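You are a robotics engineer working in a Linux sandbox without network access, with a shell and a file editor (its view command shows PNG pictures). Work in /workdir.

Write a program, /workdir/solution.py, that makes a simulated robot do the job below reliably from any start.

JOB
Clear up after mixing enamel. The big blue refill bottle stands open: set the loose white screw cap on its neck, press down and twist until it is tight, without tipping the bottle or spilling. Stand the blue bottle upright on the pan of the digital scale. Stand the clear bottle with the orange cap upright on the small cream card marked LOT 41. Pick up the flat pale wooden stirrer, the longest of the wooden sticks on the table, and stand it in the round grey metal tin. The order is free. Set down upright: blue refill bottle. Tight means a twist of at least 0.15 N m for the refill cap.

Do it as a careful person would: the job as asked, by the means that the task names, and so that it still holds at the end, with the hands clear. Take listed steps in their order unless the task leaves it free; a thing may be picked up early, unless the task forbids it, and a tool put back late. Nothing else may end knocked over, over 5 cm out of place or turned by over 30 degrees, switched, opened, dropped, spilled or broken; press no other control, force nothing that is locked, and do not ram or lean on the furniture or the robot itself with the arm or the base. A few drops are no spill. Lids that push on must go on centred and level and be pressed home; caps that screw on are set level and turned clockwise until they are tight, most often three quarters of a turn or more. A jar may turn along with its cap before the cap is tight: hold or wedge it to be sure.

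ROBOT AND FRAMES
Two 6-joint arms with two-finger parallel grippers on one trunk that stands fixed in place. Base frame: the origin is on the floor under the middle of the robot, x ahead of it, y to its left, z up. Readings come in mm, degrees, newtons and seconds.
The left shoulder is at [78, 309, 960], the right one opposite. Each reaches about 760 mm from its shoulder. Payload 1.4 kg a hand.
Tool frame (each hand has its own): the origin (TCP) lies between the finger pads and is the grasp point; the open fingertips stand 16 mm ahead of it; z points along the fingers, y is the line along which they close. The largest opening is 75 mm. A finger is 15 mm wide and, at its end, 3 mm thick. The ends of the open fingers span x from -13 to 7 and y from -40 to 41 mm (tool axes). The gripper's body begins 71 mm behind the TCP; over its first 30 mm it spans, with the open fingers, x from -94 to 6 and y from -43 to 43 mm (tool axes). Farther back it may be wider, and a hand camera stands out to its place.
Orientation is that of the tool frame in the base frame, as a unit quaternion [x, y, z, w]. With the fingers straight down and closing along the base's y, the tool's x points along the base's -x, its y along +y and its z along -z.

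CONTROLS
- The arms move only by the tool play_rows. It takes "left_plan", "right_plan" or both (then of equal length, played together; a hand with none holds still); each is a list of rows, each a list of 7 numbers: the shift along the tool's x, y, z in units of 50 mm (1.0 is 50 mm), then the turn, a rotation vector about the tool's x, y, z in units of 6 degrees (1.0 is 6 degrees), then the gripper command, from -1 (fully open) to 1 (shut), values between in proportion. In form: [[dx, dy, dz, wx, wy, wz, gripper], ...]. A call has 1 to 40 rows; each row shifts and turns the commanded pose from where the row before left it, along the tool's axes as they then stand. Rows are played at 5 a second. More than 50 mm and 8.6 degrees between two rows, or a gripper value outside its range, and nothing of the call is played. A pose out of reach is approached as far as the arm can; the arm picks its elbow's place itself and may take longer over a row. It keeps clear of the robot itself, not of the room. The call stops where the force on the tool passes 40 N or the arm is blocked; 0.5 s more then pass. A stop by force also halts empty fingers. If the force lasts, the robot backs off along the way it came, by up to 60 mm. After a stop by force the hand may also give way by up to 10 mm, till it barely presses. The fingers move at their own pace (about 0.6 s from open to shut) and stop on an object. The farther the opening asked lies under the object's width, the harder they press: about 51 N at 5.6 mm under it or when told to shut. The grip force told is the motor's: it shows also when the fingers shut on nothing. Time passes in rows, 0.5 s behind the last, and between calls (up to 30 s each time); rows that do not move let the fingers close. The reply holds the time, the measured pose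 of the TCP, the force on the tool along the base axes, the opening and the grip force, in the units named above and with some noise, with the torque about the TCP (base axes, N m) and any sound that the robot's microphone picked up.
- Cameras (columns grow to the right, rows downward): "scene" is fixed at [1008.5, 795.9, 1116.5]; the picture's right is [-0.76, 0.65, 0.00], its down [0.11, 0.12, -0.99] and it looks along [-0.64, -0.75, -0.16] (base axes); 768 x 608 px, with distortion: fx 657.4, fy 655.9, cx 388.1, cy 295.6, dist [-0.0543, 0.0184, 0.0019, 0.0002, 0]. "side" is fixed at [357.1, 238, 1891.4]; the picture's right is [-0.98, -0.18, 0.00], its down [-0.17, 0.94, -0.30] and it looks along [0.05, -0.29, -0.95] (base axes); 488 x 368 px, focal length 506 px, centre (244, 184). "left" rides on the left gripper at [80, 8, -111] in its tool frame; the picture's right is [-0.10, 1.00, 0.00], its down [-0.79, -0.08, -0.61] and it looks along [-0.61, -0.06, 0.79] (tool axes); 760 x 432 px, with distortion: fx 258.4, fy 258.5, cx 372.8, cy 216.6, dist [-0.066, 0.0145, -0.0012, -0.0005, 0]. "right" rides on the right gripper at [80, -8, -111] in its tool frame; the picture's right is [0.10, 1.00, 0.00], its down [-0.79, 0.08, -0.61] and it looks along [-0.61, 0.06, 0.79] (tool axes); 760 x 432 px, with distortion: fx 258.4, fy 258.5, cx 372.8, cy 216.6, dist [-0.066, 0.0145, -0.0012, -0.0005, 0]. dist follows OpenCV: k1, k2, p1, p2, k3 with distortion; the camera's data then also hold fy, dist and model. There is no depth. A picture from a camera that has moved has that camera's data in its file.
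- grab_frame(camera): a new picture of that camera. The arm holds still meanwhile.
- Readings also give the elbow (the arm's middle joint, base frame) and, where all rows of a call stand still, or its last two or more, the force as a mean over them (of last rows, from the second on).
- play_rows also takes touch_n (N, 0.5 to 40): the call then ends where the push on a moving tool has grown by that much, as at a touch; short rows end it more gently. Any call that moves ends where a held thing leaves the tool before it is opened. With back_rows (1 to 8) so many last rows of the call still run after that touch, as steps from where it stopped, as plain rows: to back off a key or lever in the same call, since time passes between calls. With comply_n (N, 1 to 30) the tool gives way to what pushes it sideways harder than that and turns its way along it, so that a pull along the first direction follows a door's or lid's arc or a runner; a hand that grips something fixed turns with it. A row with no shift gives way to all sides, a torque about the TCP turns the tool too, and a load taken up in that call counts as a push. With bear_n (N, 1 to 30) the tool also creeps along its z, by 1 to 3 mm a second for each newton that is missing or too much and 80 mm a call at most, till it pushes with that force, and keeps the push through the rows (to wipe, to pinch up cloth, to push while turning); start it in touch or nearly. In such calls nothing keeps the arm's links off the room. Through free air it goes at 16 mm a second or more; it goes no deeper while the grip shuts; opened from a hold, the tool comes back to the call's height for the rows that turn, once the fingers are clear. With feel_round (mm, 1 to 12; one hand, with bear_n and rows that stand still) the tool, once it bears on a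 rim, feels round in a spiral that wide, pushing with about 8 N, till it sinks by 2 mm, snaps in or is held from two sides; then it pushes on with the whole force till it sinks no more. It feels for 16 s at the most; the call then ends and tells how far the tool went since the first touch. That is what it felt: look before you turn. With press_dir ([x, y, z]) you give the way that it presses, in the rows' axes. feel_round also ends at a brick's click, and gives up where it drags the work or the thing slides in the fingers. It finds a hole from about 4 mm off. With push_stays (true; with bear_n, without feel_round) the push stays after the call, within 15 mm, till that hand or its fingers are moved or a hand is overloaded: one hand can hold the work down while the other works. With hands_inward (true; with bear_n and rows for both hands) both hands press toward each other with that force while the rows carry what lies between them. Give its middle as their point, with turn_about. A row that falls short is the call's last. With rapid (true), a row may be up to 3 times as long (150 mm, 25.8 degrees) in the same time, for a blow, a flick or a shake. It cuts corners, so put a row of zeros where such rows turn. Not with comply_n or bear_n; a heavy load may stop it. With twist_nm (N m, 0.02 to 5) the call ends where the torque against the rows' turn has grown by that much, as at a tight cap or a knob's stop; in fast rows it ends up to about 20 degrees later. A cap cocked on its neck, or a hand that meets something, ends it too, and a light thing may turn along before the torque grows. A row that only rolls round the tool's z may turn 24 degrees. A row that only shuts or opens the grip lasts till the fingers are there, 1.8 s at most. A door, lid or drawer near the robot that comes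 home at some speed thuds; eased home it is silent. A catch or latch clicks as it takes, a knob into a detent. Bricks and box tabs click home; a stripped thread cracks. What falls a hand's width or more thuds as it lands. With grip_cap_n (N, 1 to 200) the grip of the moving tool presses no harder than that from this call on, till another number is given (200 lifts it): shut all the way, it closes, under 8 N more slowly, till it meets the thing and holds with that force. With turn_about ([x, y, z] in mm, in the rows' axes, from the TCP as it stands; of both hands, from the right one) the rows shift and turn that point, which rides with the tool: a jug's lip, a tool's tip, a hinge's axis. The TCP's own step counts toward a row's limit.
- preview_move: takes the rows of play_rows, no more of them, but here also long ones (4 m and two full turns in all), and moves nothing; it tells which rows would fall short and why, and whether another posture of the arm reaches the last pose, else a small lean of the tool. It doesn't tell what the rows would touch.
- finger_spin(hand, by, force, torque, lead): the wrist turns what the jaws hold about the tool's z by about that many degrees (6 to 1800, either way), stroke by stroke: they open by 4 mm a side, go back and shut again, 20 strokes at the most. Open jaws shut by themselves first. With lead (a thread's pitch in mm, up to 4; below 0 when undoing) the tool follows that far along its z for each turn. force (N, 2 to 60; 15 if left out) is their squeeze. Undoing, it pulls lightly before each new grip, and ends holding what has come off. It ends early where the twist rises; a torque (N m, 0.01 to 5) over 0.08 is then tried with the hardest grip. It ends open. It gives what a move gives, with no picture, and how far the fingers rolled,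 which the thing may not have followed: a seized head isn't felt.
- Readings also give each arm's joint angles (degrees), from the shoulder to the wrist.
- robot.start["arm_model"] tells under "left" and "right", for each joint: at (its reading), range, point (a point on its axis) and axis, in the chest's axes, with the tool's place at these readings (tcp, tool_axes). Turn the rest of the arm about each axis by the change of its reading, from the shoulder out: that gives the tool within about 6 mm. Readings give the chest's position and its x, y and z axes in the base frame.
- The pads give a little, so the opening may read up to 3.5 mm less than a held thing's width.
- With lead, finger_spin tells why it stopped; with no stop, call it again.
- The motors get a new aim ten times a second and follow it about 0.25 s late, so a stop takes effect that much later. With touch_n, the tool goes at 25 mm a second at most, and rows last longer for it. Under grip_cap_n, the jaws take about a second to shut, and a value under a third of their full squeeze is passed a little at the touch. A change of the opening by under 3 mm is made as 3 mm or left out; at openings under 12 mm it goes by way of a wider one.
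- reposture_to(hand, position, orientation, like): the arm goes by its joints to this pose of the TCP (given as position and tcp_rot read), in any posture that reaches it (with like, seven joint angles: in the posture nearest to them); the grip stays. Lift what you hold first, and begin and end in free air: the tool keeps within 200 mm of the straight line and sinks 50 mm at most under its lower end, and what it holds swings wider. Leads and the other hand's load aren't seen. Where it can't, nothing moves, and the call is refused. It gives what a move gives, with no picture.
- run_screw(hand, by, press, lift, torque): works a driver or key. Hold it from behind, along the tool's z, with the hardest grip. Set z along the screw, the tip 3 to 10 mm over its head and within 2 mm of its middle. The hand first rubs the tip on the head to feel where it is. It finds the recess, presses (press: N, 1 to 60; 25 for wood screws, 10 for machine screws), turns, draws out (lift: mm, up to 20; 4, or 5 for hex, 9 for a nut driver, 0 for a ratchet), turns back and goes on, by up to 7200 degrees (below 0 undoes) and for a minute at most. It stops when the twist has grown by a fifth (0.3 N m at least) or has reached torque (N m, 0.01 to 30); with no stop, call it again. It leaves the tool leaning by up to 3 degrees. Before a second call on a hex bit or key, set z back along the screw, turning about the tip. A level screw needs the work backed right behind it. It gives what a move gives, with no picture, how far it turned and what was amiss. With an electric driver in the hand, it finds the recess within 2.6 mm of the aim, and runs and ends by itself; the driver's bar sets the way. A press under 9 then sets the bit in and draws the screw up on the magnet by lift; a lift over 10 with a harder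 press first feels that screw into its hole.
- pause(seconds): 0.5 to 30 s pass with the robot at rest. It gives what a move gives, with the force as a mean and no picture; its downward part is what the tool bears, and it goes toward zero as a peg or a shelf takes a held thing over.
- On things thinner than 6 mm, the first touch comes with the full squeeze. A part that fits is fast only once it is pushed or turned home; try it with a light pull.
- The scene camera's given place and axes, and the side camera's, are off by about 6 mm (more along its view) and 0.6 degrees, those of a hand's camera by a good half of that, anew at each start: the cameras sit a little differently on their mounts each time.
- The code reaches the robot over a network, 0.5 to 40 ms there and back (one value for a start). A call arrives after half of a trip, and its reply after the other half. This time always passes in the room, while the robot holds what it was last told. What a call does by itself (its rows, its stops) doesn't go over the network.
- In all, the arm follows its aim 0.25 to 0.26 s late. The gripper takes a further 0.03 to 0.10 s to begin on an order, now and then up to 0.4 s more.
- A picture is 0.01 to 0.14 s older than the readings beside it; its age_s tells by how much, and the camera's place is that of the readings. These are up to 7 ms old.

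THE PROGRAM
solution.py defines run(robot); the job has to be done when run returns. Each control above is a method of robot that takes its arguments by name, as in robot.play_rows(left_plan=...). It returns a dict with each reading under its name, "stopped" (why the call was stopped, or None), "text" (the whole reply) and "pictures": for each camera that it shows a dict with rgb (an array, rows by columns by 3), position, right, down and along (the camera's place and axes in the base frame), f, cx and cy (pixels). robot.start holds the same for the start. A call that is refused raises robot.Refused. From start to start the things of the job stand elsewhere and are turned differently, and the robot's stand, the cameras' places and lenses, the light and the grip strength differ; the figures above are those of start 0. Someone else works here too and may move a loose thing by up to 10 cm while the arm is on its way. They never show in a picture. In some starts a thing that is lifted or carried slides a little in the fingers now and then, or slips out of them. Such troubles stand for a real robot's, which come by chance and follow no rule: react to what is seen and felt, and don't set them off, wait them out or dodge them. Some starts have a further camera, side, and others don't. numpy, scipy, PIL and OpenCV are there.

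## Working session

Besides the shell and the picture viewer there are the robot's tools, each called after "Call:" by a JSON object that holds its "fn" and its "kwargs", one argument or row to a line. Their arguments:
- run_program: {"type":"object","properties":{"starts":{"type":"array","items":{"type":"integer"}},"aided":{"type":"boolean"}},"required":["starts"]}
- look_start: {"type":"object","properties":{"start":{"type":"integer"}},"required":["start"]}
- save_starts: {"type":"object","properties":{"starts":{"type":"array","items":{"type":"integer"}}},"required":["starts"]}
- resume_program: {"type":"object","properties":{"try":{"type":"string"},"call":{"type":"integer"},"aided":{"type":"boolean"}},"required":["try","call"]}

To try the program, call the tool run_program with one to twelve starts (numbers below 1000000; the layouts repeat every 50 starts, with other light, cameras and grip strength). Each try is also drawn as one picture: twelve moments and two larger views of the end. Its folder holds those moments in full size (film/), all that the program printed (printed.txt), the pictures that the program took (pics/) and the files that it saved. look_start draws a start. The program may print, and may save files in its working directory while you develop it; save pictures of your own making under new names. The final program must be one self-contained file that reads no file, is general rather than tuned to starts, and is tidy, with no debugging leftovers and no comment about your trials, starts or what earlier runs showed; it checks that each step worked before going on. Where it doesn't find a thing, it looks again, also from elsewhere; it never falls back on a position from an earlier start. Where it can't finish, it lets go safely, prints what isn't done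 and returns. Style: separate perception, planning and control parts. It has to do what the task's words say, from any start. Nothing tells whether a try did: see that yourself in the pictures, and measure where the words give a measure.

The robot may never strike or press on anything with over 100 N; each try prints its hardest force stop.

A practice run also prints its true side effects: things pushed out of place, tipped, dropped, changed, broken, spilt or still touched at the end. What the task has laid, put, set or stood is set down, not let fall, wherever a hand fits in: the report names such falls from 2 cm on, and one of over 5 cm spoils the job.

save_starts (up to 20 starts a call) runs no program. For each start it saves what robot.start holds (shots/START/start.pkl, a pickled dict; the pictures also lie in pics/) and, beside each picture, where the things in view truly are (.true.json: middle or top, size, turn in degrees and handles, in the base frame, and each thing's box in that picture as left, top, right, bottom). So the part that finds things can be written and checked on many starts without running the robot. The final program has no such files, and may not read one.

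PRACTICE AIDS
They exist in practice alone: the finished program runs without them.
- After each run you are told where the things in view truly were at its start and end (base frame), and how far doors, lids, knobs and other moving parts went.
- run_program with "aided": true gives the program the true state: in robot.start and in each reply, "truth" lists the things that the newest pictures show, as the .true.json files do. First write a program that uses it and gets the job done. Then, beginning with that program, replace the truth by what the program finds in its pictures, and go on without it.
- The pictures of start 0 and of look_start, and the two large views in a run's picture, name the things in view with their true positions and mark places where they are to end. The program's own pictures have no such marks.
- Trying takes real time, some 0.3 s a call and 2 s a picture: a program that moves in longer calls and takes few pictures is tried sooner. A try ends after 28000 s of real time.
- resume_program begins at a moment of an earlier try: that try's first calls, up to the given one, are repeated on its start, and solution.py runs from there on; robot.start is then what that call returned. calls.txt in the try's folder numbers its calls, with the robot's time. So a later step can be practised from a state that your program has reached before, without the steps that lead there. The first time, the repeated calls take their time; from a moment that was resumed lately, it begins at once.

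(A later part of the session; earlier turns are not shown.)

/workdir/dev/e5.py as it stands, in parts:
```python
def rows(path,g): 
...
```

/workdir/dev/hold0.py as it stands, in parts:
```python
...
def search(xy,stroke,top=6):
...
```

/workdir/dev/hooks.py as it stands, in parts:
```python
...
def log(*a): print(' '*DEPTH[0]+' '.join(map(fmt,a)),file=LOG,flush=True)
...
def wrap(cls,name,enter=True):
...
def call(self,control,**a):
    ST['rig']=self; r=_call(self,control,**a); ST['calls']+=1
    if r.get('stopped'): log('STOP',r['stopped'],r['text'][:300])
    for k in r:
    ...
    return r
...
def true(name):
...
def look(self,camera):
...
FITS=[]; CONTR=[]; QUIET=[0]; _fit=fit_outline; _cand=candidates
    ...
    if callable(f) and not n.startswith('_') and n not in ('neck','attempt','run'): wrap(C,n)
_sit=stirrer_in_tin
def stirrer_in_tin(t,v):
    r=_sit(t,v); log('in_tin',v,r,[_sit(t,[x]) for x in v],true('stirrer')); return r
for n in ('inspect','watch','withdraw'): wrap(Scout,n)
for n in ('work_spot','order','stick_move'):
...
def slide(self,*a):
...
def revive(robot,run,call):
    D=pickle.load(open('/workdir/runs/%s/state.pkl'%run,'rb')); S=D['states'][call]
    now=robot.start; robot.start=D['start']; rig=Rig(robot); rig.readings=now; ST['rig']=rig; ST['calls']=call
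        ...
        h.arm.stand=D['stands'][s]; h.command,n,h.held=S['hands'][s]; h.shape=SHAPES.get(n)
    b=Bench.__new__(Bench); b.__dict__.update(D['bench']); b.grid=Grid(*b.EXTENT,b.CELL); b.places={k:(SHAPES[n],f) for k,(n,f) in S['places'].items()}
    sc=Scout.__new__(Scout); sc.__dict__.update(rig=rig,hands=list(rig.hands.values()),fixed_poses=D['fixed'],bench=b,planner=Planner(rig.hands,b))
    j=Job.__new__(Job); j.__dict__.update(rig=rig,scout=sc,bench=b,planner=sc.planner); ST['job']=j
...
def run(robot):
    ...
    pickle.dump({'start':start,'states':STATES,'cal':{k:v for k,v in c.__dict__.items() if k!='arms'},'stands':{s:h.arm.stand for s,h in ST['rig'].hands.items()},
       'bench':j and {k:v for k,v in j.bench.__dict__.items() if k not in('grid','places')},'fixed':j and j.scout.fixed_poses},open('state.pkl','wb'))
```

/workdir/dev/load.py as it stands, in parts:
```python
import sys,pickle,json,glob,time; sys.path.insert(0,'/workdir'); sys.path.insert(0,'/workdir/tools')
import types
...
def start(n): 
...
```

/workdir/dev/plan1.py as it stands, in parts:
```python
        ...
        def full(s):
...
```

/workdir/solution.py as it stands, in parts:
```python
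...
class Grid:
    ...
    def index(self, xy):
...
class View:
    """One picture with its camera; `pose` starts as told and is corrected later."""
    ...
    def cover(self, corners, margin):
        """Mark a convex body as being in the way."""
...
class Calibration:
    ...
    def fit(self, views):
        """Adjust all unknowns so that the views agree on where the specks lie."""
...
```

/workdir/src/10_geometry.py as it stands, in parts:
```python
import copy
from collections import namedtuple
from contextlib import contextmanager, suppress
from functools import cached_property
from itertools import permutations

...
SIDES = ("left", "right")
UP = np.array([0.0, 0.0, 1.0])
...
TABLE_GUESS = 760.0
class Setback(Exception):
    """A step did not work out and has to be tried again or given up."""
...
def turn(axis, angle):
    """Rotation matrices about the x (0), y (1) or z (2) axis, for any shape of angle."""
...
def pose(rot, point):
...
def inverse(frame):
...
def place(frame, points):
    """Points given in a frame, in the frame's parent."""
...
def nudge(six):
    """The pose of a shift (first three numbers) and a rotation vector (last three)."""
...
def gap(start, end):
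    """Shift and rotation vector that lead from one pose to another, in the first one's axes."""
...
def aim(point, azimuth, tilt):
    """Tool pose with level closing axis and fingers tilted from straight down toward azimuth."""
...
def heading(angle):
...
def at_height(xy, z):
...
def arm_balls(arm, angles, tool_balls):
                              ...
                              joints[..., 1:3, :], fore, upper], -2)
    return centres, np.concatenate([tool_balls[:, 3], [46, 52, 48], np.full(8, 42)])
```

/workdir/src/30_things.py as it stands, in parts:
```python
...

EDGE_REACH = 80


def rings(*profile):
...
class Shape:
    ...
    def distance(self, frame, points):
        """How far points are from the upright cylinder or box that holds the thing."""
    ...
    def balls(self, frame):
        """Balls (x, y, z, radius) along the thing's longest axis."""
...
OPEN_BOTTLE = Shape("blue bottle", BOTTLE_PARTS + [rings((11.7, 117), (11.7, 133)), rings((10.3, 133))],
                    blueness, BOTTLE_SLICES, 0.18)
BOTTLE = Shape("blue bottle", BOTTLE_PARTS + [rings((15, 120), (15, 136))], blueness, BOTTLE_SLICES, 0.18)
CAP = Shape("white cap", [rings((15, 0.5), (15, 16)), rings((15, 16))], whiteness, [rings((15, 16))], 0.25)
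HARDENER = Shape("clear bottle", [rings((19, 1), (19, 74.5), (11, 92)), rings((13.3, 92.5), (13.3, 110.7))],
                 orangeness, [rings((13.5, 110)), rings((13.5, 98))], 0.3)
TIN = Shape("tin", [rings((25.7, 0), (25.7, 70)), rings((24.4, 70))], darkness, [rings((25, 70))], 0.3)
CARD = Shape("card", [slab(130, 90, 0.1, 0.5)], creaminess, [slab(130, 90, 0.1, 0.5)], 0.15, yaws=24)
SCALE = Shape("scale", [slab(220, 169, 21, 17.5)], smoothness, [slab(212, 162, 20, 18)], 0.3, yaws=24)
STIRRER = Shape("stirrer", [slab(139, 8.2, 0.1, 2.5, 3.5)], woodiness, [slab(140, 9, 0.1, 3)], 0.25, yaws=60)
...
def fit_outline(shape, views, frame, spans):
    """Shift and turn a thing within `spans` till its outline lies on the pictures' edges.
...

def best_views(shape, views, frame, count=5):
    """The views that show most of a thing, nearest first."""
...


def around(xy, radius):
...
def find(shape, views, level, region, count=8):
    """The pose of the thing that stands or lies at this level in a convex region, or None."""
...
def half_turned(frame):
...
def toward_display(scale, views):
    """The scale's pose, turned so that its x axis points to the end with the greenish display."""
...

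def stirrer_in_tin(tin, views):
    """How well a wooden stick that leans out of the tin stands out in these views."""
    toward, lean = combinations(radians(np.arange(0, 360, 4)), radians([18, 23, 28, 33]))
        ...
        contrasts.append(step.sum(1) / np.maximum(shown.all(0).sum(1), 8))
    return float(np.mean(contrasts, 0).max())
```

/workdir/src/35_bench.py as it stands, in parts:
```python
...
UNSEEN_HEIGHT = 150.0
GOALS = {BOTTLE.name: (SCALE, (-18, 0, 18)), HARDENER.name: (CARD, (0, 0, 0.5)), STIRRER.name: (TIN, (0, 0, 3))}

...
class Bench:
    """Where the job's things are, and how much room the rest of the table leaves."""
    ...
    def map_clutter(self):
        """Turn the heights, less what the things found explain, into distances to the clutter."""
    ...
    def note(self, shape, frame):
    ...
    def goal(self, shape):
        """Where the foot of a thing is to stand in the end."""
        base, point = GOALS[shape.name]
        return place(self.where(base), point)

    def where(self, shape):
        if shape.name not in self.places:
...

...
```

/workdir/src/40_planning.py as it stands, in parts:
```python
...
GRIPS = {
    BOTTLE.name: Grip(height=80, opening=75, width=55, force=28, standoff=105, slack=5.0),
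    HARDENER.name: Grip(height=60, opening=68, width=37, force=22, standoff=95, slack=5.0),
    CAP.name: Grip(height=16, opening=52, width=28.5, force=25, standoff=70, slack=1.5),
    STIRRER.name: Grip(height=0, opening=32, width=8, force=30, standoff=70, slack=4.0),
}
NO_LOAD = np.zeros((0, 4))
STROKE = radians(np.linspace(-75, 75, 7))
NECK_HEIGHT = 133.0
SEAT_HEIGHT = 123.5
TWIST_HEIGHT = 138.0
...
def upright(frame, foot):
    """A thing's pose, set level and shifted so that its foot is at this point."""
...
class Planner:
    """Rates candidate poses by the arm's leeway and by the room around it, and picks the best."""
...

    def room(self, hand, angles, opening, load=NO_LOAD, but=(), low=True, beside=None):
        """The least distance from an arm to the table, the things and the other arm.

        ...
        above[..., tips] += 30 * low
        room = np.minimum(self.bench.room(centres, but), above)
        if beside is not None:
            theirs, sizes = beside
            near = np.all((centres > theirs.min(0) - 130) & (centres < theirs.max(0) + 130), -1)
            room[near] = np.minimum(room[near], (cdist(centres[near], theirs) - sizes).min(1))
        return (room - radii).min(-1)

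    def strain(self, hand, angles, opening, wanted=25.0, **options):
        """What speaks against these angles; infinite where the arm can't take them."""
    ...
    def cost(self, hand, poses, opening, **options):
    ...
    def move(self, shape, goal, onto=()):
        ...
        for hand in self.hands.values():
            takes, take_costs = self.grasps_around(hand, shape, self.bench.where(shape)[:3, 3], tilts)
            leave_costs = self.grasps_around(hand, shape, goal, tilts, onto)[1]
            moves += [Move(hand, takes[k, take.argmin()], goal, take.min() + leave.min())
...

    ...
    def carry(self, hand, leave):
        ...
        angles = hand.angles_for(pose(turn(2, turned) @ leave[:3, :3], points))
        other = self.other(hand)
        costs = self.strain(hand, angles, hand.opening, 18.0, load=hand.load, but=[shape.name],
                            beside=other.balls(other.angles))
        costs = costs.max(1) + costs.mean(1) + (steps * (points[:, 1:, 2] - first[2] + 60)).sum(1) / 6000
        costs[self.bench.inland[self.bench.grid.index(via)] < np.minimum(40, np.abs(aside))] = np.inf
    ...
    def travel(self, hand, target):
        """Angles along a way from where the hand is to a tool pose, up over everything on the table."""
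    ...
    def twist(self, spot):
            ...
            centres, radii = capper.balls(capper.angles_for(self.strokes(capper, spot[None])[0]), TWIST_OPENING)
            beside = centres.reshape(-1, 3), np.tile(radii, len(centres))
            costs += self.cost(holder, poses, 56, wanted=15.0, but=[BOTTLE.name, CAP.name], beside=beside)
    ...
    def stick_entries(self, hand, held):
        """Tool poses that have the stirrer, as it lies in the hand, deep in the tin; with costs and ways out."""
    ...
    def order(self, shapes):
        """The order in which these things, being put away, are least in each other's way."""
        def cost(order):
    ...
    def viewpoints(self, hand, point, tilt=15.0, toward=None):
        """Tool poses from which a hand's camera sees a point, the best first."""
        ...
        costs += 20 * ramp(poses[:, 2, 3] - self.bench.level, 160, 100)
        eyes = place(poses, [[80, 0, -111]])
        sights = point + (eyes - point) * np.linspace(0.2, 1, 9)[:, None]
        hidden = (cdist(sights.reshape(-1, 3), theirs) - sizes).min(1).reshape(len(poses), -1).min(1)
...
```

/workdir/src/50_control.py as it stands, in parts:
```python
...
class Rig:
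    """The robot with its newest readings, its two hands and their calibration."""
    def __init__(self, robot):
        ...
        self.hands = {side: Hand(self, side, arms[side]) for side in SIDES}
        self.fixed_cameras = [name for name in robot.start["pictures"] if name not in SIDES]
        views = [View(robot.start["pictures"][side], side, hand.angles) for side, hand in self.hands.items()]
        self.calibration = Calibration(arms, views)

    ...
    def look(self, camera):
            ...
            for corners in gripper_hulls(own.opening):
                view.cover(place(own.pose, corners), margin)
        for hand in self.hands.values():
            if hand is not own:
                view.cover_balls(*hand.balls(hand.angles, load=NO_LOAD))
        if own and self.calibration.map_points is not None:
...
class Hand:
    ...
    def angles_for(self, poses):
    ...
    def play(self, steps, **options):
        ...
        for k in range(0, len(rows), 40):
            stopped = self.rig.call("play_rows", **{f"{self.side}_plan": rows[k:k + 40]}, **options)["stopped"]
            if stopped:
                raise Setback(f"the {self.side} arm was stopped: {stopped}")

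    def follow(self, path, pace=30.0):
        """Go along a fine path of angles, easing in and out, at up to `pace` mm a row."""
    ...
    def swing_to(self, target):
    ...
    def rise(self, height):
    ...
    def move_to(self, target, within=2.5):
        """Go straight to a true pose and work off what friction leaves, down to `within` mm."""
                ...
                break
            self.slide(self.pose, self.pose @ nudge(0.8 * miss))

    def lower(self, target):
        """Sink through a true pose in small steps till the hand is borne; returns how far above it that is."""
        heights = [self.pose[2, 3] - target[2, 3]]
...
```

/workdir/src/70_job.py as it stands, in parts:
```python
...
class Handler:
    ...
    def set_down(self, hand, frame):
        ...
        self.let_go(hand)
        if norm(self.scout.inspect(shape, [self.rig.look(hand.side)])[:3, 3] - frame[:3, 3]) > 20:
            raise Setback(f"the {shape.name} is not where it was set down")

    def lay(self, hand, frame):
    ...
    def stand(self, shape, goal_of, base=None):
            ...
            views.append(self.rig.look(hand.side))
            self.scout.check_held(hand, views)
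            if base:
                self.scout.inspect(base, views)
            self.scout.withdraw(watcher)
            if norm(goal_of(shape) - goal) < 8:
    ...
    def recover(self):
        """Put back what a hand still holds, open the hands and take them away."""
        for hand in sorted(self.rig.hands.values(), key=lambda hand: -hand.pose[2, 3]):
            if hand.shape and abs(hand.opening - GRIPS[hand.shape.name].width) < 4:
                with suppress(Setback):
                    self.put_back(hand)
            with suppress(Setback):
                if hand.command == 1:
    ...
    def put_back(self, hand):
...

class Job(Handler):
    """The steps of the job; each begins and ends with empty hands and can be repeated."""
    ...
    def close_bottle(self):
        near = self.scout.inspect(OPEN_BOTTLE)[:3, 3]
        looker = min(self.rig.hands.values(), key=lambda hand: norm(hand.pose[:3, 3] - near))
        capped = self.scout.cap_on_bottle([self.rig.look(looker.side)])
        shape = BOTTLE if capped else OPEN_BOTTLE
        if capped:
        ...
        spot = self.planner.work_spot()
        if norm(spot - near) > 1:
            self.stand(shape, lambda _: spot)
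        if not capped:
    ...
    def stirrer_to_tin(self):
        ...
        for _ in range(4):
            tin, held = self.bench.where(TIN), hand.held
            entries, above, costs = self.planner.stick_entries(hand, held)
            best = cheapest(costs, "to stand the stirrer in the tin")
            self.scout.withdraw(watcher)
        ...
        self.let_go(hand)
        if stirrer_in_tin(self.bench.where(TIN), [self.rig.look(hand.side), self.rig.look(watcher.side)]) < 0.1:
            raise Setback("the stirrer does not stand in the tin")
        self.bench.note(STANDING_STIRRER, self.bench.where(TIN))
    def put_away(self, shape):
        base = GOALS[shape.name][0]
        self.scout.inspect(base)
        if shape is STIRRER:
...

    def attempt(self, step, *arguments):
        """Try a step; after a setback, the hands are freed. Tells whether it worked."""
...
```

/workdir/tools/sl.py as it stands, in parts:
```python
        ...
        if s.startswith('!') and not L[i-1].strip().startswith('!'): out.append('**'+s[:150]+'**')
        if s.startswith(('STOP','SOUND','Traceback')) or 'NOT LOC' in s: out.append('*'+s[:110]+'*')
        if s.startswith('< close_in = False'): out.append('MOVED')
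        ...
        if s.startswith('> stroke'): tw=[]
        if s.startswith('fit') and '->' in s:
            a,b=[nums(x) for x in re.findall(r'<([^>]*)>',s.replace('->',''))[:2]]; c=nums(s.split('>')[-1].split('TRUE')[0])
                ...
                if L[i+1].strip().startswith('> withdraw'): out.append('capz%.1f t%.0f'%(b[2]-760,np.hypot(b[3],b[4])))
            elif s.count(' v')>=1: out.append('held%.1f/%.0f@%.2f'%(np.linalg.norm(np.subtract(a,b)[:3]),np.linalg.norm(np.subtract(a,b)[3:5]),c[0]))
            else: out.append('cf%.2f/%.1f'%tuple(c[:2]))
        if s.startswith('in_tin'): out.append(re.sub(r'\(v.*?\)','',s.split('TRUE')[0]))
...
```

```bash
cd /workdir; python3 - <<'E'
def edit(p,*pairs):
    s=open(p).read()
    for a,b in pairs:
        assert s.count(a)==1,(p,a,s.count(a)); s=s.replace(a,b)
    open(p,'w').write(s)
open('tools/ed.py','w').write('''def edit(p,*pairs):
    s=open(p).read()
    for a,b in pairs:
        assert s.count(a)==1,(p,a,s.count(a)); s=s.replace(a,b)
    open(p,'w').write(s)
''')
edit('src/10_geometry.py',("import copy\n","import copy\nimport re\n"),
('''    return centres, np.concatenate([tool_balls[:, 3], [46, 52, 48], np.full(8, 42)])''',
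'''    return centres, np.concatenate([tool_balls[:, 3], [46, 52, 48], np.full(8, 42)])


def padded(radii):
    """The radii of an arm's balls, with the further room that the robot keeps between its arms."""
    extra = np.concatenate([[5, 50, 10], np.linspace(40, 10, 4), np.linspace(20, 35, 4)])
    return radii + np.pad(extra, (len(radii) - len(extra), 0))'''))
edit('src/40_planning.py',
('''        room = np.minimum(self.bench.room(centres, but), above)
        if beside is not None:
            theirs, sizes = beside
            near = np.all((centres > theirs.min(0) - 130) & (centres < theirs.max(0) + 130), -1)
            room[near] = np.minimum(room[near], (cdist(centres[near], theirs) - sizes).min(1))
        return (room - radii).min(-1)
''','''        room = np.minimum(self.bench.room(centres, but), above) - radii
        if beside is not None:
            theirs, sizes = beside
            near = np.all((centres > theirs.min(0) - 220) & (centres < theirs.max(0) + 220), -1)
            apart = np.full(room.shape, np.inf)
            apart[near] = (cdist(centres[near], theirs) - sizes).min(1)
            room = np.minimum(room, apart - padded(radii))
        return room.min(-1)
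'''),
('''    def room(self, hand, angles''','''    def beside(self, hand):
        """The balls of the other arm, as it stands."""
        other = self.other(hand)
        centres, radii = other.balls(other.angles)
        return centres, padded(radii)

    def room(self, hand, angles'''),
('''        other = self.other(hand)
        costs = self.strain(hand, angles, hand.opening, 18.0, load=hand.load, but=[shape.name],
                            beside=other.balls(other.angles))
''','''        costs = self.strain(hand, angles, hand.opening, 18.0, load=hand.load, but=[shape.name],
                            beside=self.beside(hand))
'''),
('''        other = self.other(hand)
        room = self.room(hand, paths, hand.opening, hand.load, hand.holding, False,
                         other.balls(other.angles))
''','''        room = self.room(hand, paths, hand.opening, hand.load, hand.holding, False, self.beside(hand))
'''),
("np.tile(radii, len(centres))","np.tile(padded(radii), len(centres))"),
('''        other = self.other(hand)
        theirs, sizes = other.balls(other.angles)
        costs = self.cost(hand, poses, hand.opening, wanted=60.0, low=False, beside=(theirs, sizes))
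''','''        costs = self.cost(hand, poses, hand.opening, wanted=60.0, low=False, beside=self.beside(hand))
'''),
('''        eyes = place(poses, [[80, 0, -111]])
''','''        other, eyes = self.other(hand), place(poses, [CAMERA_IN_TOOL])
        theirs, sizes = other.balls(other.angles)
'''),
("NO_LOAD = np.zeros((0, 4))\n","NO_LOAD = np.zeros((0, 4))\nCAMERA_IN_TOOL = (80, 0, -111)\n"),
("NECK_HEIGHT = 133.0\n",""),
("standoff=105, slack=5.0","standoff=105, slack=6.0"),("standoff=95, slack=5.0","standoff=95, slack=8.0"),("standoff=70, slack=1.5","standoff=70, slack=0.0"),
("self.bench.where(shape)[:3, 3], tilts)\n","self.bench.where(shape)[:3, 3], tilts, onto)\n"),
)
edit('src/30_things.py',("EDGE_REACH = 80\n","EDGE_REACH = 80\nNECK_HEIGHT = 133.0\n"),
('''def best_views(''','''def fit_held(shape, views, frame):
    """The pose of a thing that may have slid or swung between the fingers, and how clearly it shows."""
    slid, swung = (fit_outline(shape, views, frame, np.array([10, 1, 10, 0, swing, 0]))[:2]
                   for swing in (0, radians(8)))
    return swung if swung[1] > 1.1 * slid[1] else slid


def best_views('''))
edit('src/35_bench.py',
('''    def where(self, shape):''','''    def supports(self, shape):
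        """The raised things on which a loose thing may come to rest, with the levels of their tops."""
        tops = {} if shape in (SCALE, CARD, TIN) else {SCALE.name: SCALE.height}
        if shape is CAP:
            tops[BOTTLE.name] = NECK_HEIGHT
        return [(*self.places[name], self.level + top) for name, top in tops.items() if name in self.places]

    def ground(self, shape, xy):
        """The level on which a loose thing rests at this place."""
        return max([level for base, frame, level in self.supports(shape)
                    if base.distance(frame, at_height(xy, frame[2, 3])) < 0], default=self.level)

    def where(self, shape):'''))
edit('src/50_control.py',
('''            stopped = self.rig.call("play_rows", **{f"{self.side}_plan": rows[k:k + 40]}, **options)["stopped"]
            if stopped:
                raise Setback(f"the {self.side} arm was stopped: {stopped}")
''','''            reply = self.rig.call("play_rows", **{f"{self.side}_plan": rows[k:k + 40]}, **options)
            if reply["stopped"]:
                raise Setback(f"the {self.side} arm was stopped: {reply['stopped']}")
            short = re.search(r"short by ([\\d.]+) mm and ([\\d.]+) degrees", reply["text"])
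            if short and max(map(float, short.groups())) > 3:
                raise Setback(f"the {self.side} arm fell {short.group()}")
'''),
('''            self.slide(self.pose, self.pose @ nudge(0.8 * miss))
''','''            self.slide(self.pose, self.pose @ nudge(0.8 * miss))
        if norm(gap(self.pose, target)[:3]) > within + 6:
            raise Setback(f"the {self.side} hand does not get where it should")
'''))
E
cat > src/60_scout.py <<'E'
# ======================================================================================
# Control: taking the cameras where they are needed
# ======================================================================================

REST = (-45, 220, 0, 0, 260)
TOUR = np.array([(-55, 200, -12, 0, 250), (-60, 300, 0, -20, 260), (-25, 330, 10, 30, 240), (5, 280, -5, 0, 240),
                 (8, 440, 25, -30, 240), (25, 340, 0, 50, 205), (32, 500, 35, 20, 260), (52, 350, -3, -35, 210)])
TOUR_CHANGES = ((0, 0, 0, 0, 0), (8, -15, 4, 25, 10), (4, 15, -4, -25, 5))


def station(hand, inward, reach, tilt, roll, height):
    """A tool pose over the table, mirrored for the two arms (degrees and mm)."""
    sign = 1 if hand.side == "right" else -1
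    azimuth = radians(sign * inward)
    point = at_height(hand.arm.base[:2] + reach * heading(azimuth), TABLE_GUESS + height)
    return aim(point, azimuth, radians(tilt)) @ pose(turn(2, radians(sign * roll)), np.zeros(3))


class Scout:
    """Surveys the table, and keeps what the bench knows of the things up to date."""

    def __init__(self, rig):
        self.rig, self.hands = rig, list(rig.hands.values())
        self.tour_changes = cycle(TOUR_CHANGES)
        for hand in self.hands:
            hand.swing_to(station(hand, *REST))
        views = self.tour() + self.overview()
        try:
            rig.calibration.fit(views)
        except Setback:
            views += self.tour()
            rig.calibration.fit(views)
        rig.fixed_cameras.update(zip(rig.fixed_cameras, [view.pose for view in views if not view.side]))
        self.bench = bench = Bench(views, rig.calibration.table, [hand.arm.base for hand in self.hands])
        self.planner = Planner(rig.hands, bench)
        for shape in (SCALE, OPEN_BOTTLE, CAP, HARDENER, TIN, CARD, STIRRER):
            self.spot(shape, views, bench.top)
        bench.map_clutter()

    def tour(self):
        """Views of the whole table by both hands, from other places than the last time."""
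        stops, views = TOUR + next(self.tour_changes), []
        for hand in self.hands:
            for stop in stops:
                hand.swing_to(station(hand, *stop))
                hand.rest()
                views.append(self.rig.look(hand.side))
            hand.swing_to(station(hand, *REST))
        return views

    def overview(self):
        return [self.rig.look(camera) for camera in self.rig.fixed_cameras]

    def go(self, hand, target, within=4.0):
        hand.follow(self.planner.travel(hand, target), 22.0 if hand.shape else 30.0)
        hand.move_to(target, within)

    def withdraw(self, hand):
        rest = station(hand, *REST)
        if norm(gap(hand.pose, rest)[:3]) > 30:
            try:
                path = self.planner.travel(hand, rest)
            except Setback:
                hand.rise(max(rest[2, 3] - 60 - hand.pose[2, 3], 10))
                path = np.linspace(hand.angles, hand.angles_for(rest), 40)
            hand.follow(path)

    def watch(self, hand, point, tilt=15.0, toward=None, skip=0):
        """A view of a point from where this hand sees it well; `skip` passes over the best places."""
        for target in self.planner.viewpoints(hand, point, tilt, toward)[skip:skip + 4]:
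            with suppress(Setback):
                path = self.planner.travel(hand, target)
                break
        else:
            return []
        hand.follow(path)
        hand.rest()
        return [self.rig.look(hand.side)]

    def spot(self, shape, views, region, count=8):
        """Note where these views show a thing within a region; tells whether they do."""
        bench = self.bench
        levels = [bench.level] + [level for *_, level in bench.supports(shape)]
        if shape.name in bench.places:
            levels.sort(key=lambda level: abs(level - bench.where(shape)[2, 3]))
        for level in levels:
            frame = find(shape, views, level, region, count)
            if frame is not None and bench.ground(shape, frame[:2, 3]) == level:
                bench.note(shape, toward_display(frame, views) if shape is SCALE else frame)
                return True
        return False

    def sight(self, shape, views):
        """Note where these views show a thing near its last place; tells whether they do."""
        last = self.bench.where(shape)
        if not self.spot(shape, views, around(last[:2, 3], 125), 3):
            return False
        if last[:3, 0] @ self.bench.where(shape)[:3, 0] < 0:
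            self.bench.note(shape, half_turned(self.bench.where(shape)))
        return True

    def confirm(self, shape, views):
        """Correct a thing's place by its outline; tells whether the views show it there."""
        frame, clarity, seen = fit_outline(shape, views, self.bench.where(shape), np.array([6, 6, 0, 0, 0, 0]))
        if clarity > 0.16 and seen > 0.15:
            self.bench.note(shape, frame)
        return clarity > 0.16 and seen > 0.15

    def inspect(self, shape, views=()):
        """Note where a thing is now: by the given views, else from near its last place, else from all over.

        Returns the views that showed it.
        """
        views, free = list(views), [hand for hand in self.hands if hand.command < 1]
        if views and self.sight(shape, views):
            return views
        if shape.name in self.bench.places:
            point = self.bench.where(shape)[:3, 3] + shape.height / 2 * UP
            free.sort(key=lambda hand: norm(hand.arm.base - point))
            for skip, hand in product((0, 8), free):
                views += self.watch(hand, point, skip=skip)
                if views and self.sight(shape, views):
                    return views
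        for hand in sorted(free, key=lambda hand: -hand.pose[2, 3]):
            self.withdraw(hand)
        views = self.overview() + (self.tour() if len(free) == 2 else [])
        if not self.spot(shape, views, self.bench.top):
            raise Setback(f"the {shape.name} was not found")
        return views

    def check_held(self, hand, views):
        """Note it if a held thing has slid in the fingers, mask it out in these views and tell whether it has."""
        shape, believed = hand.shape, hand.pose @ hand.held
        frame, clarity = fit_held(shape, views, believed)
        moved = norm(place(frame, shape.points) - place(believed, shape.points), axis=1).max()
        slid = clarity > 0.2 and moved > GRIPS[shape.name].slack
        if slid:
            hand.held = inverse(hand.pose) @ frame
        for view in views:
            view.cover(place(hand.pose @ hand.held, shape.points), 1)
        return slid

    def cap_on_bottle(self, views):
        """Whether these views show the cap sitting on the bottle's neck."""
        seat = self.bench.where(BOTTLE)[:3, 3] + SEAT_HEIGHT * UP
        cap = find(CAP, views, seat[2], around(seat, 8), 1)
        return cap is not None and norm(cap[:3, 3] - seat) < 4

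    def in_place(self, shape):
        """Whether a new look shows a thing standing where it is to stand in the end."""
        base, _, tolerance = GOALS[shape.name]
        if shape is STIRRER:
            return stirrer_in_tin(self.inspect(TIN), self.bench.where(TIN))
        views = self.inspect(shape)
        for view in views:
            view.cover(place(self.bench.where(shape), shape.points), 1)
        self.sight(base, views)
        return norm(self.bench.where(shape)[:3, 3] - self.bench.goal(shape)) < tolerance
E
python3 - <<'E'
import sys; sys.path.insert(0,'/workdir/tools')
from ed import edit
import os; os.chdir('/workdir')
edit('src/10_geometry.py',("from itertools import permutations","from itertools import cycle, permutations, product"))
edit('src/30_things.py',('''def stirrer_in_tin(tin, views):
    """How well a wooden stick that leans out of the tin stands out in these views."""''','''def stick_contrast(views, tin):
    """How well a wooden stick that leans out of the tin stands out in these views."""'''),
('''    return float(np.mean(contrasts, 0).max())''','''    return float(np.mean(contrasts, 0).max())


def stirrer_in_tin(views, tin):
    return stick_contrast(views, tin) > 0.1'''))
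edit('src/35_bench.py',('''GOALS = {BOTTLE.name: (SCALE, (-18, 0, 18)), HARDENER.name: (CARD, (0, 0, 0.5)), STIRRER.name: (TIN, (0, 0, 3))}''',
'''Goal = namedtuple("Goal", "base point tolerance")
GOALS = {
    BOTTLE.name: Goal(SCALE, (-18, 0, 18), 25.0),
    HARDENER.name: Goal(CARD, (0, 0, 0.5), 18.0),
    STIRRER.name: Goal(TIN, (0, 0, 3), None),
}'''),
('''        base, point = GOALS[shape.name]
''','''        base, point, _ = GOALS[shape.name]
'''))
edit('src/50_control.py',('''        self.fixed_cameras = [name for name in robot.start["pictures"] if name not in SIDES]
        views = [View(robot.start["pictures"][side], side, hand.angles) for side, hand in self.hands.items()]
''','''        pictures = robot.start["pictures"]
        self.fixed_cameras = {name: View(picture).pose for name, picture in pictures.items() if name not in SIDES}
        views = [View(pictures[side], side, hand.angles) for side, hand in self.hands.items()]
'''),
('''                view.cover(place(own.pose, corners), margin)
''','''                view.cover(place(own.pose, corners), margin)
        else:
            view.pose = self.fixed_cameras[camera]
'''))
edit('src/70_job.py',
('''        if norm(self.scout.inspect(shape, [self.rig.look(hand.side)])[:3, 3] - frame[:3, 3]) > 20:
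''','''        self.scout.inspect(shape, [self.rig.look(hand.side)])
        if norm(self.bench.where(shape)[:3, 3] - frame[:3, 3]) > 20:
'''),
('''        for hand in sorted(self.rig.hands.values(), key=lambda hand: -hand.pose[2, 3]):
            if hand.shape and abs(hand.opening - GRIPS[hand.shape.name].width) < 4:
                with suppress(Setback):
                    self.put_back(hand)
''','''        for hand in sorted(self.rig.hands.values(), key=lambda hand: (bool(hand.shape), -hand.pose[2, 3])):
            if hand.shape and abs(hand.opening - GRIPS[hand.shape.name].width) < 4:
                with suppress(Setback):
                    self.put_back(hand)
            if hand.shape:
                frame = hand.pose @ hand.held
                below = at_height(frame[:2, 3], self.bench.ground(hand.shape, frame[:2, 3]))
                self.bench.note(hand.shape, upright(frame, below))
'''),
('''        near = self.scout.inspect(OPEN_BOTTLE)[:3, 3]
        looker = min(self.rig.hands.values(), key=lambda hand: norm(hand.pose[:3, 3] - near))
        capped = self.scout.cap_on_bottle([self.rig.look(looker.side)])
''','''        capped = self.scout.cap_on_bottle(self.scout.inspect(OPEN_BOTTLE))
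'''),
("        if norm(spot - near) > 1:\n","        if norm(spot - self.bench.where(shape)[:3, 3]) > 1:\n"),
('''            tin, held = self.bench.where(TIN), hand.held
            entries, above, costs = self.planner.stick_entries(hand, held)
''','''            tin = self.bench.where(TIN)
            entries, above, costs = self.planner.stick_entries(hand, hand.held)
'''),
('''            self.scout.check_held(hand, views)
            self.scout.inspect(TIN, views + self.scout.overview())
            if hand.held is held and norm(self.bench.where(TIN) - tin) < 5:
''','''            slid = self.scout.check_held(hand, views)
            self.scout.inspect(TIN, views + self.scout.overview())
            if not slid and norm(self.bench.where(TIN) - tin) < 5:
'''),
('''        if stirrer_in_tin(self.bench.where(TIN), [self.rig.look(hand.side), self.rig.look(watcher.side)]) < 0.1:
''','''        if not stirrer_in_tin([self.rig.look(hand.side), self.rig.look(watcher.side)], self.bench.where(TIN)):
'''),
("        base = GOALS[shape.name][0]\n","        base = GOALS[shape.name].base\n"),
)
s=open('src/70_job.py').read()
s=s[:s.index("    def attempt(")]+'''    def review(self, shape):
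        if not self.scout.in_place(shape):
            raise Setback(f"the {shape.name} is not in its place")

    def attempt(self, step, *arguments):
        """Try a step; after a setback, the hands are freed. Tells whether it worked."""
        try:
            step(*arguments)
            return True
        except Setback as setback:
            print(f"Setback: {setback}.")
            self.recover()
            return False

    def run(self):
        """Do the job, going over what is left a few times; returns what is still not done."""
        things, closed, placed = [BOTTLE, STIRRER, HARDENER], False, []
        for _ in range(ROUNDS):
            closed = closed or self.attempt(self.close_bottle)
            waiting = [shape for shape in things if shape not in placed and (closed or shape is not BOTTLE)]
            placed += [shape for shape in self.planner.order(waiting) if self.attempt(self.put_away, shape)]
            placed = [shape for shape in placed if self.attempt(self.review, shape)]
            if len(placed) == len(things):
                break
        self.recover()
        undone = [] if closed else ["capping the blue bottle tightly"]
        return undone + [f"taking the {shape.name} to the {GOALS[shape.name].base.name}"
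                         for shape in things if shape not in placed]


def run(robot):
    try:
        undone = Job(Rig(robot)).run()
    except Setback as setback:
        undone = [f"the whole job, since {setback}"]
    print(f"Not done: {'; '.join(undone)}." if undone else "The job is done.")
'''
s=s.replace("class Job(Handler):","ROUNDS = 4\n\n\nclass Job(Handler):")
open('src/70_job.py','w').write(s)
edit('dev/hooks.py',
('''_sit=stirrer_in_tin
def stirrer_in_tin(t,v):
    r=_sit(t,v); log('in_tin',v,r,[_sit(t,[x]) for x in v],true('stirrer')); return r''','''_sit=stick_contrast
def stick_contrast(v,t):
    r=_sit(v,t); log('in_tin',v,r,[_sit([x],t) for x in v],true('stirrer')); return r
_fh=fit_held
def fit_held(shape,views,frame):
    FITS.clear(); QUIET[0]=1; r=_fh(shape,views,frame); QUIET[0]=0
    log('held',shape,views,frame,'->',*r,[f[1] for f in FITS],true(shape.name)); return r'''),
("    if r.get('stopped'): log","    if 'short by' in r.get('text',''): log('SHORT',[l for l in r['text'].splitlines() if 'short by' in l])\n    if r.get('stopped'): log"),
("for n in ('inspect','watch','withdraw'): wrap(Scout,n)","for n in ('inspect','watch','withdraw','in_place'): wrap(Scout,n)"),
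("fixed_poses=D['fixed'],","tour_changes=cycle(TOUR_CHANGES[1:]),"),
("    b=Bench.__new__(Bench);","    rig.fixed_cameras=D['fixed']\n    b=Bench.__new__(Bench);"),
("j and j.scout.fixed_poses","ST['rig'].fixed_cameras"),
)
edit('tools/sl.py',("('STOP','SOUND','Traceback')","('STOP','SOUND','Traceback','SHORT')"),
("        if s.startswith('fit') and '->' in s:","        if s.startswith(('fit','held')) and '->' in s:"),
("elif s.count(' v')>=1:","elif s.startswith('held'):"),
("            else: out.append('cf","            elif step!='tighten_cap' or '(v' in s and ' v' not in s: out.append('cf"),
("|put_away \\w+|","|put_away \\w+|review \\w+|"))
E
./build.sh dev/hooks.py; python3 -m pyflakes solution.py 2>/dev/null | head; grep -n "sound\|heard" dev/hooks.py; python3 tools/summ2.py | head -60
```

```text
39:        if 'sound' in k or 'heard' in k: log('SOUND',k,r[k])
 0 4 blue  446, 132,  -4 cap      -      pan  612, -20,  90 hard  378,-255,-133 card  416, -76, 148 tin  659,-176, -31 stir  620,-330,  90 z [760.0, 893.0] [277. 443.] [ 282. -174.]
 1 4 blue  397, -97,-171 cap  516,-247,  45 pan  383,-412,  45 hard  166,-466, -17 card  269,-255,-150 tin  334,-594, -68 stir  170,-636,  45 z [760.0, 893.0] [307. 298.] [ 270. -286.]
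 2 4 blue  340, 120,   6 cap  490, 240,  90 pan  512,  30,  90 hard  282,-235,  95 card  309, -34,   7 tin  625,-183, -75 stir  520,-280,  90 z [760.0, 893.0] [261.  84.] [ 299. -155.]
 3 4 blue  429, 273,-178 cap  490, 290,  90 pan  512,  80,  90 hard  419,-174, -86 card  306,  54,  48 tin  520, -92, 112 stir  520,-230,  90 z [760.0, 893.0] [239. 489.] [266. -62.]
 4 4 blue  469, 331, -66 cap      -      pan  612,  80,  90 hard  578,-196, 177 card  434,  47, 175 tin  633, -57, 152 stir  620,-230,  90 z [760.0, 893.0] [238. 489.] [266. -58.]
 5 4 blue  389, 115,  -7 cap  490, 190,  90 pan  512, -20,  90 hard  320,-344,  28 card  403,-207, -13 tin  539,-212, 121 stir  520,-330,  90 z [760.0, 893.0] [307. 300.] [ 309. -244.]
 6 4 blue  478, 317,  16 cap      -      pan  612,  80,  90 hard  608, -99,-122 card  413, -58, 146 tin  720,-123,  29 stir  620,-230,  90 z [760.0, 893.0] [243. 484.] [260. -85.]
 7 4 blue  444, 310,-142 cap  540, 290,  90 pan  562,  80,  90 hard  378,-154, -44 card  349,  69, -17 tin  689,-116,  72 stir  570,-230,  90 z [760.0, 893.0] [238. 490.] [264. -62.]
 8 4 blue  601, 202,  14 cap  540, 240,  90 pan  562,  30,  90 hard  353,-152, -58 card  390, -20, 158 tin  705,-135, -72 stir  570,-280,  90 z [760.0, 893.0] [290. 163.] [ 297. -152.]
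 9 4 blue  450, 332,  81 cap      -      pan  612,  80,  90 hard  376, -68, 162 card  509,-151, 111 tin  710, -66, 138 stir  620,-230,  90 z [760.0, 893.0] [240. 486.] [257. -94.]
10 4 blue  607, 208, -45 cap  540, 240,  90 pan  562,  30,  90 hard  437,-215,-119 card  376, -26, 168 tin  683,-227, -75 stir  570,-280,  90 z [760.0, 893.0] [264. 458.] [259. -87.]
11 4 blue  495, 167,   1 cap  540, 240,  90 pan  562,  30,  90 hard  533,-213, 147 card  368, -61,  27 tin  703,-206,  -6 stir  570,-280,  90 z [760.0, 893.0] [269. 459.] [ 297. -151.]
12 4 blue  419, 220, 132 cap  540, 190,  90 pan  562, -20,  90 hard  372,-279, -13 card  350,-118,  23 tin  646,-257,   4 stir  570,-330,  90 z [760.0, 893.0] [276. 443.] [ 251. -110.]
13 4 blue  390,  81, -18 cap  540, 190,  90 pan  562, -20,  90 hard  527,-261,  90 card  410,-244,  13 tin  679,-242, 135 stir  570,-330,  90 z [760.0, 893.0] [288. 424.] [ 288. -168.]
14 4 blue  324, 180,  68 cap  490, 240,  90 pan  512,  30,  90 hard  265,-258, 157 card  314, -42, 123 tin  543,-241,  96 stir  520,-280,  90 z [760.0, 893.0] [262.  72.] [ 251. -103.]
15 4 blue  404, 164, 179 cap  590, 240,  90 pan  612,  30,  90 hard  385,-282, -64 card  401,  43,-161 tin  648,-134,-172 stir  620,-280,  90 z [760.0, 893.0] [304. 141.] [ 301. -143.]
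16 4 blue  321, 138, 148 cap  490, 240,  90 pan  512,  30,  90 hard  325,-176, 146 card  300, -46,-180 tin  620,-147,  99 stir  520,-280,  90 z [760.0, 893.0] [254.  95.] [ 293. -159.]
17 4 blue  510, 178,-118 cap      -      pan  612, -20,  90 hard  476,-119, 139 card  438,  -6,  10 tin  670,-238, -33 stir  620,-330,  90 z [760.0, 893.0] [267. 454.] [ 290. -163.]
18 4 blue  476, 285, -17 cap      -      pan  612,  30,  90 hard  450,-309,-149 card  431,-113, -39 tin  739,-188, 104 stir  620,-280,  90 z [760.0, 893.0] [263. 460.] [ 297. -159.]
19 4 blue  427, 176,-177 cap  540, 190,  90 pan  562, -20,  90 hard  533,-245,-101 card  378,  -6, -84 tin  680,-273, -96 stir  570,-330,  90 z [760.0, 893.0] [274. 446.] [ 285. -172.]
20 4 blue  388, -81, -45 cap  587,-177,  45 pan  454,-341,  45 hard  228,-468, -52 card  231,-243, -54 tin  394,-574,-111 stir  240,-566,  45 z [760.0, 893.0] [306. 300.] [ 285. -358.]
21 4 blue  450, 300,-157 cap      -      pan  612,  80,  90 hard  479,-197, -27 card  414,  53,   9 tin  720,-153,   3 stir  620,-230,  90 z [760.0, 893.0] [244. 482.] [255. -98.]
22 4 blue  381, 193,-127 cap  490, 190,  90 pan  512, -20,  90 hard  435,-178, -35 card  295,-229,   3 tin  652,-281,  56 stir  520,-330,  90 z [760.0, 893.0] [269.  53.] [ 274. -190.]
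23 4 blue  425, 319, -67 cap      -      pan  562,  30,  90 hard  317,-142,-102 card  348,  24,-170 tin  577,-157,   3 stir  570,-280,  90 z [760.0, 893.0] [247. 482.] [257. -93.]
24 4 blue  497, 181,-116 cap      -      pan  612, -20,  90 hard  459,-203,-172 card  417, -90, 159 tin  644,-157,  93 stir  620,-330,  90 z [760.0, 893.0] [270. 451.] [ 286. -170.]
25 4 blue  466, 121, -67 cap  590, 290,  90 pan  612,  80,  90 hard  414,-182, 176 card  426,   0, -47 tin  702,-100,  16 stir  620,-230,  90 z [760.0, 893.0] [296. 154.] [ 297. -149.]
26 4 blue  293,  70, 124 cap  490, 190,  90 pan  512, -20,  90 hard  360,-289, 171 card  332,-102,-158 tin  594,-211, 145 stir  520,-330,  90 z [760.0, 893.0] [261.  75.] [ 284. -176.]
27 4 blue  382, 228,  79 cap  590, 240,  90 pan  612,  30,  90 hard  517,-237, -22 card  397,-118, 155 tin  717,-181,-146 stir  620,-280,  90 z [760.0, 893.0] [300. 143.] [ 293. -157.]
28 4 blue  458, 310, -59 cap      -      pan  562,  30,  90 hard  326,-142, 148 card  381,  54,  24 tin  684,-239,-141 stir  570,-280,  90 z [760.0, 893.0] [247. 476.] [ 248. -114.]
29 4 blue  395,-119, 167 cap  552,-212,  45 pan  419,-376,  45 hard  202,-419, -84 card  229,-290, 134 tin  335,-594, -88 stir  205,-601,  45 z [760.0, 893.0] [305. 299.] [ 237. -312.]
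30 4 blue  454, 353,  65 cap  540, 290,  90 pan  562,  80,  90 hard  318,-204,  74 card  378,   2,   9 tin  622, -97,-107 stir  570,-230,  90 z [760.0, 893.0] [239. 494.] [263. -72.]
31 4 blue  416, 178, 123 cap  540, 240,  90 pan  562,  30,  90 hard  336,-110, -23 card  477,-148, -54 tin  622,-207, -74 stir  570,-280,  90 z [760.0, 893.0] [302. 140.] [ 248. -112.]
32 4 blue  336, 196, 132 cap  540, 190,  90 pan  562, -20,  90 hard  315,-176,  19 card  354, -17,-148 tin  698,-265,   3 stir  570,-330,  90 z [760.0, 893.0] [271. 450.] [ 287. -167.]
33 4 blue  517, 300, 110 cap      -      pan  612,  80,  90 hard  436,-186, -36 card  421,  78,-176 tin  674,-102, 148 stir  620,-230,  90 z [760.0, 893.0] [242. 487.] [266. -54.]
34 4 blue  399, 261,  43 cap  590, 290,  90 pan  612,  80,  90 hard  414,-197, -79 card  517, -98, -75 tin  729,-154, -95 stir  620,-230,  90 z [760.0, 893.0] [252. 471.] [260. -82.]
35 4 blue  431, 231, 168 cap  590, 190,  90 pan  612, -20,  90 hard  605,-226, -77 card  421,-103,  -9 tin  740,-257,  78 stir  620,-330,  90 z [760.0, 893.0] [264.  68.] [ 294. -156.]
36 4 blue  349, 203,-109 cap  540, 190,  90 pan  562, -20,  90 hard  452,-258,-148 card  372,-122,  99 tin  717,-196, -83 stir  570,-330,  90 z [760.0, 893.0] [260.  79.] [ 283. -172.]
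37 4 blue  491, 218, -91 cap  540, 290,  90 pan  562,  80,  90 hard  368,-267, 112 card  352, -92, 160 tin  647,-112, -10 stir  570,-230,  90 z [760.0, 893.0] [256. 467.] [260. -78.]
38 4 blue  365, 242,  93 cap  540, 240,  90 pan  562,  30,  90 hard  482, -95, -51 card  368, -63, -22 tin  637,-108,  -4 stir  570,-280,  90 z [760.0, 893.0] [252. 472.] [256. -97.]
39 4 blue  475, 208, -68 cap      -      pan  612,  30,  90 hard  559,-222, 175 card  413, -21,-123 tin  665,-137, -27 stir  620,-280,  90 z [760.0, 893.0] [261. 463.] [ 252. -104.]
40 4 blue  426, 259, -64 cap  540, 240,  90 pan  562,  30,  90 hard  450,-200,  62 card  384,  30,  97 tin  682,-109, -46 stir  570,-280,  90 z [760.0, 893.0] [251. 472.] [ 302. -140.]
41 4 blue  405, 329, 149 cap  590, 290,  90 pan  612,  80,  90 hard  383,-133, -62 card  419,  -2,  53 tin  665,-101,   9 stir  620,-230,  90 z [760.0, 893.0] [296. 158.] [256. -96.]
42 4 blue  414, 223,-114 cap  490, 190,  90 pan  512, -20,  90 hard  368,-366, -88 card  301,-103, 141 tin  567,-211,  10 stir  520,-330,  90 z [760.0, 893.0] [268.  58.] [ 296. -163.]
43 4 blue  457, 185,-171 cap      -      pan  612, -20,  90 hard  425,-290,  10 card  432, -91,-177 tin  647,-186, 173 stir  620,-330,  90 z [760.0, 893.0] [274. 445.] [ 282. -176.]
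44 4 blue  421, 258,  75 cap  490, 240,  90 pan  512,  30,  90 hard  283,-270, -68 card  355,  43,-173 tin  578,-142,  39 stir  520,-280,  90 z [760.0, 893.0] [257. 473.] [ 250. -111.]
45 4 blue  573, 176,  10 cap  540, 240,  90 pan  562,  30,  90 hard  505,-171, 160 card  361, -12,   7 tin  688,-142,  -6 stir  570,-280,  90 z [760.0, 893.0] [261. 462.] [256. -96.]
46 4 blue  372, 214,  61 cap  540, 190,  90 pan  562, -20,  90 hard  333,-341, -65 card  377, -25,  32 tin  639,-282,  69 stir  570,-330,  90 z [760.0, 893.0] [268.  58.] [ 277. -184.]
47 4 blue  438, 244, 140 cap      -      pan  662,  30,  90 hard  415,-102,-114 card  510, -60,-180 tin  741,-229,-113 stir  670,-280,  90 z [760.0, 893.0] [258. 465.] [258. -88.]
48 4 blue  391, 105,-130 cap      -      pan  612, -20,  90 hard  469,-303,  26 card  426,-126,-145 tin  618,-195, 157 stir  620,-330,  90 z [760.0, 893.0] [283. 434.] [ 286. -171.]
49 4 blue  527, 223, -39 cap  540, 290,  90 pan  562,  80,  90 hard  394,-222, -56 card  366,  -5,   2 tin  627,-162, 111 stir  570,-230,  90 z [760.0, 893.0] [252. 468.] [256. -95.]
50 4 blue  446, 132,  -4 cap      -      pan  612, -20,  90 hard  378,-255,-133 card  416, -76, 148 tin  659,-176, -31 stir  620,-330,  90 z [760.0, 893.0] [277. 443.] [ 301. -139.]
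51 4 blue  397, -97,-172 cap  516,-248,  45 pan  383,-412,  45 hard  166,-466, -17 card  269,-255,-150 tin  334,-594, -68 stir  170,-636,  45 z [760.0, 893.0] [307. 300.] [ 301. -331.]
52 4 blue  340, 120,   6 cap  490, 240,  90 pan  512,  30,  90 hard  282,-235,  95 card  309, -34,   7 tin  625,-183, -75 stir  520,-280,  90 z [760.0, 893.0] [272. 449.] [ 249. -110.]
103 4 blue  429, 273,-178 cap  490, 290,  90 pan  512,  80,  90 hard  419,-174, -86 card  306,  54,  48 tin  520, -92, 112 stir  520,-230,  90 z [760.0, 893.0] [238. 488.] [265. -69.]
154 4 blue  469, 331, -66 cap      -      pan  612,  80,  90 hard  578,-196, 177 card  434,  47, 175 tin  633, -57, 152 stir  620,-230,  90 z [760.0, 893.0] [238. 489.] [ 398. -300.]
205 4 blue  389, 115,  -7 cap  490, 190,  90 pan  512, -20,  90 hard  320,-344,  28 card  403,-207, -13 tin  539,-212, 121 stir  520,-330,  90 z [760.0, 893.0] [307. 300.] [ 273. -191.]
1006 4 blue  478, 317,  16 cap      -      pan  612,  80,  90 hard  608, -99,-122 card  413, -58, 146 tin  720,-123,  29 stir  620,-230,  90 z [760.0, 893.0] [240. 483.] [ 255. -100.]
2007 4 blue  444, 310,-142 cap  540, 290,  90 pan  562,  80,  90 hard  378,-154, -44 card  349,  69, -17 tin  689,-116,  72 stir  570,-230,  90 z [760.0, 893.0] [238. 490.] [263. -76.]
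3008 4 blue  601, 202,  14 cap  540, 240,  90 pan  562,  30,  90 hard  353,-152, -58 card  390, -20, 158 tin  705,-135, -72 stir  570,-280,  90 z [760.0, 893.0] [257. 465.] [ 255. -100.]
4009 4 blue  450, 332,  81 cap  590, 290,  90 pan  612,  80,  90 hard  376, -68, 162 card  509,-151, 111 tin  710, -66, 138 stir  620,-230,  90 z [760.0, 893.0] [298. 146.] [258. -89.]
```

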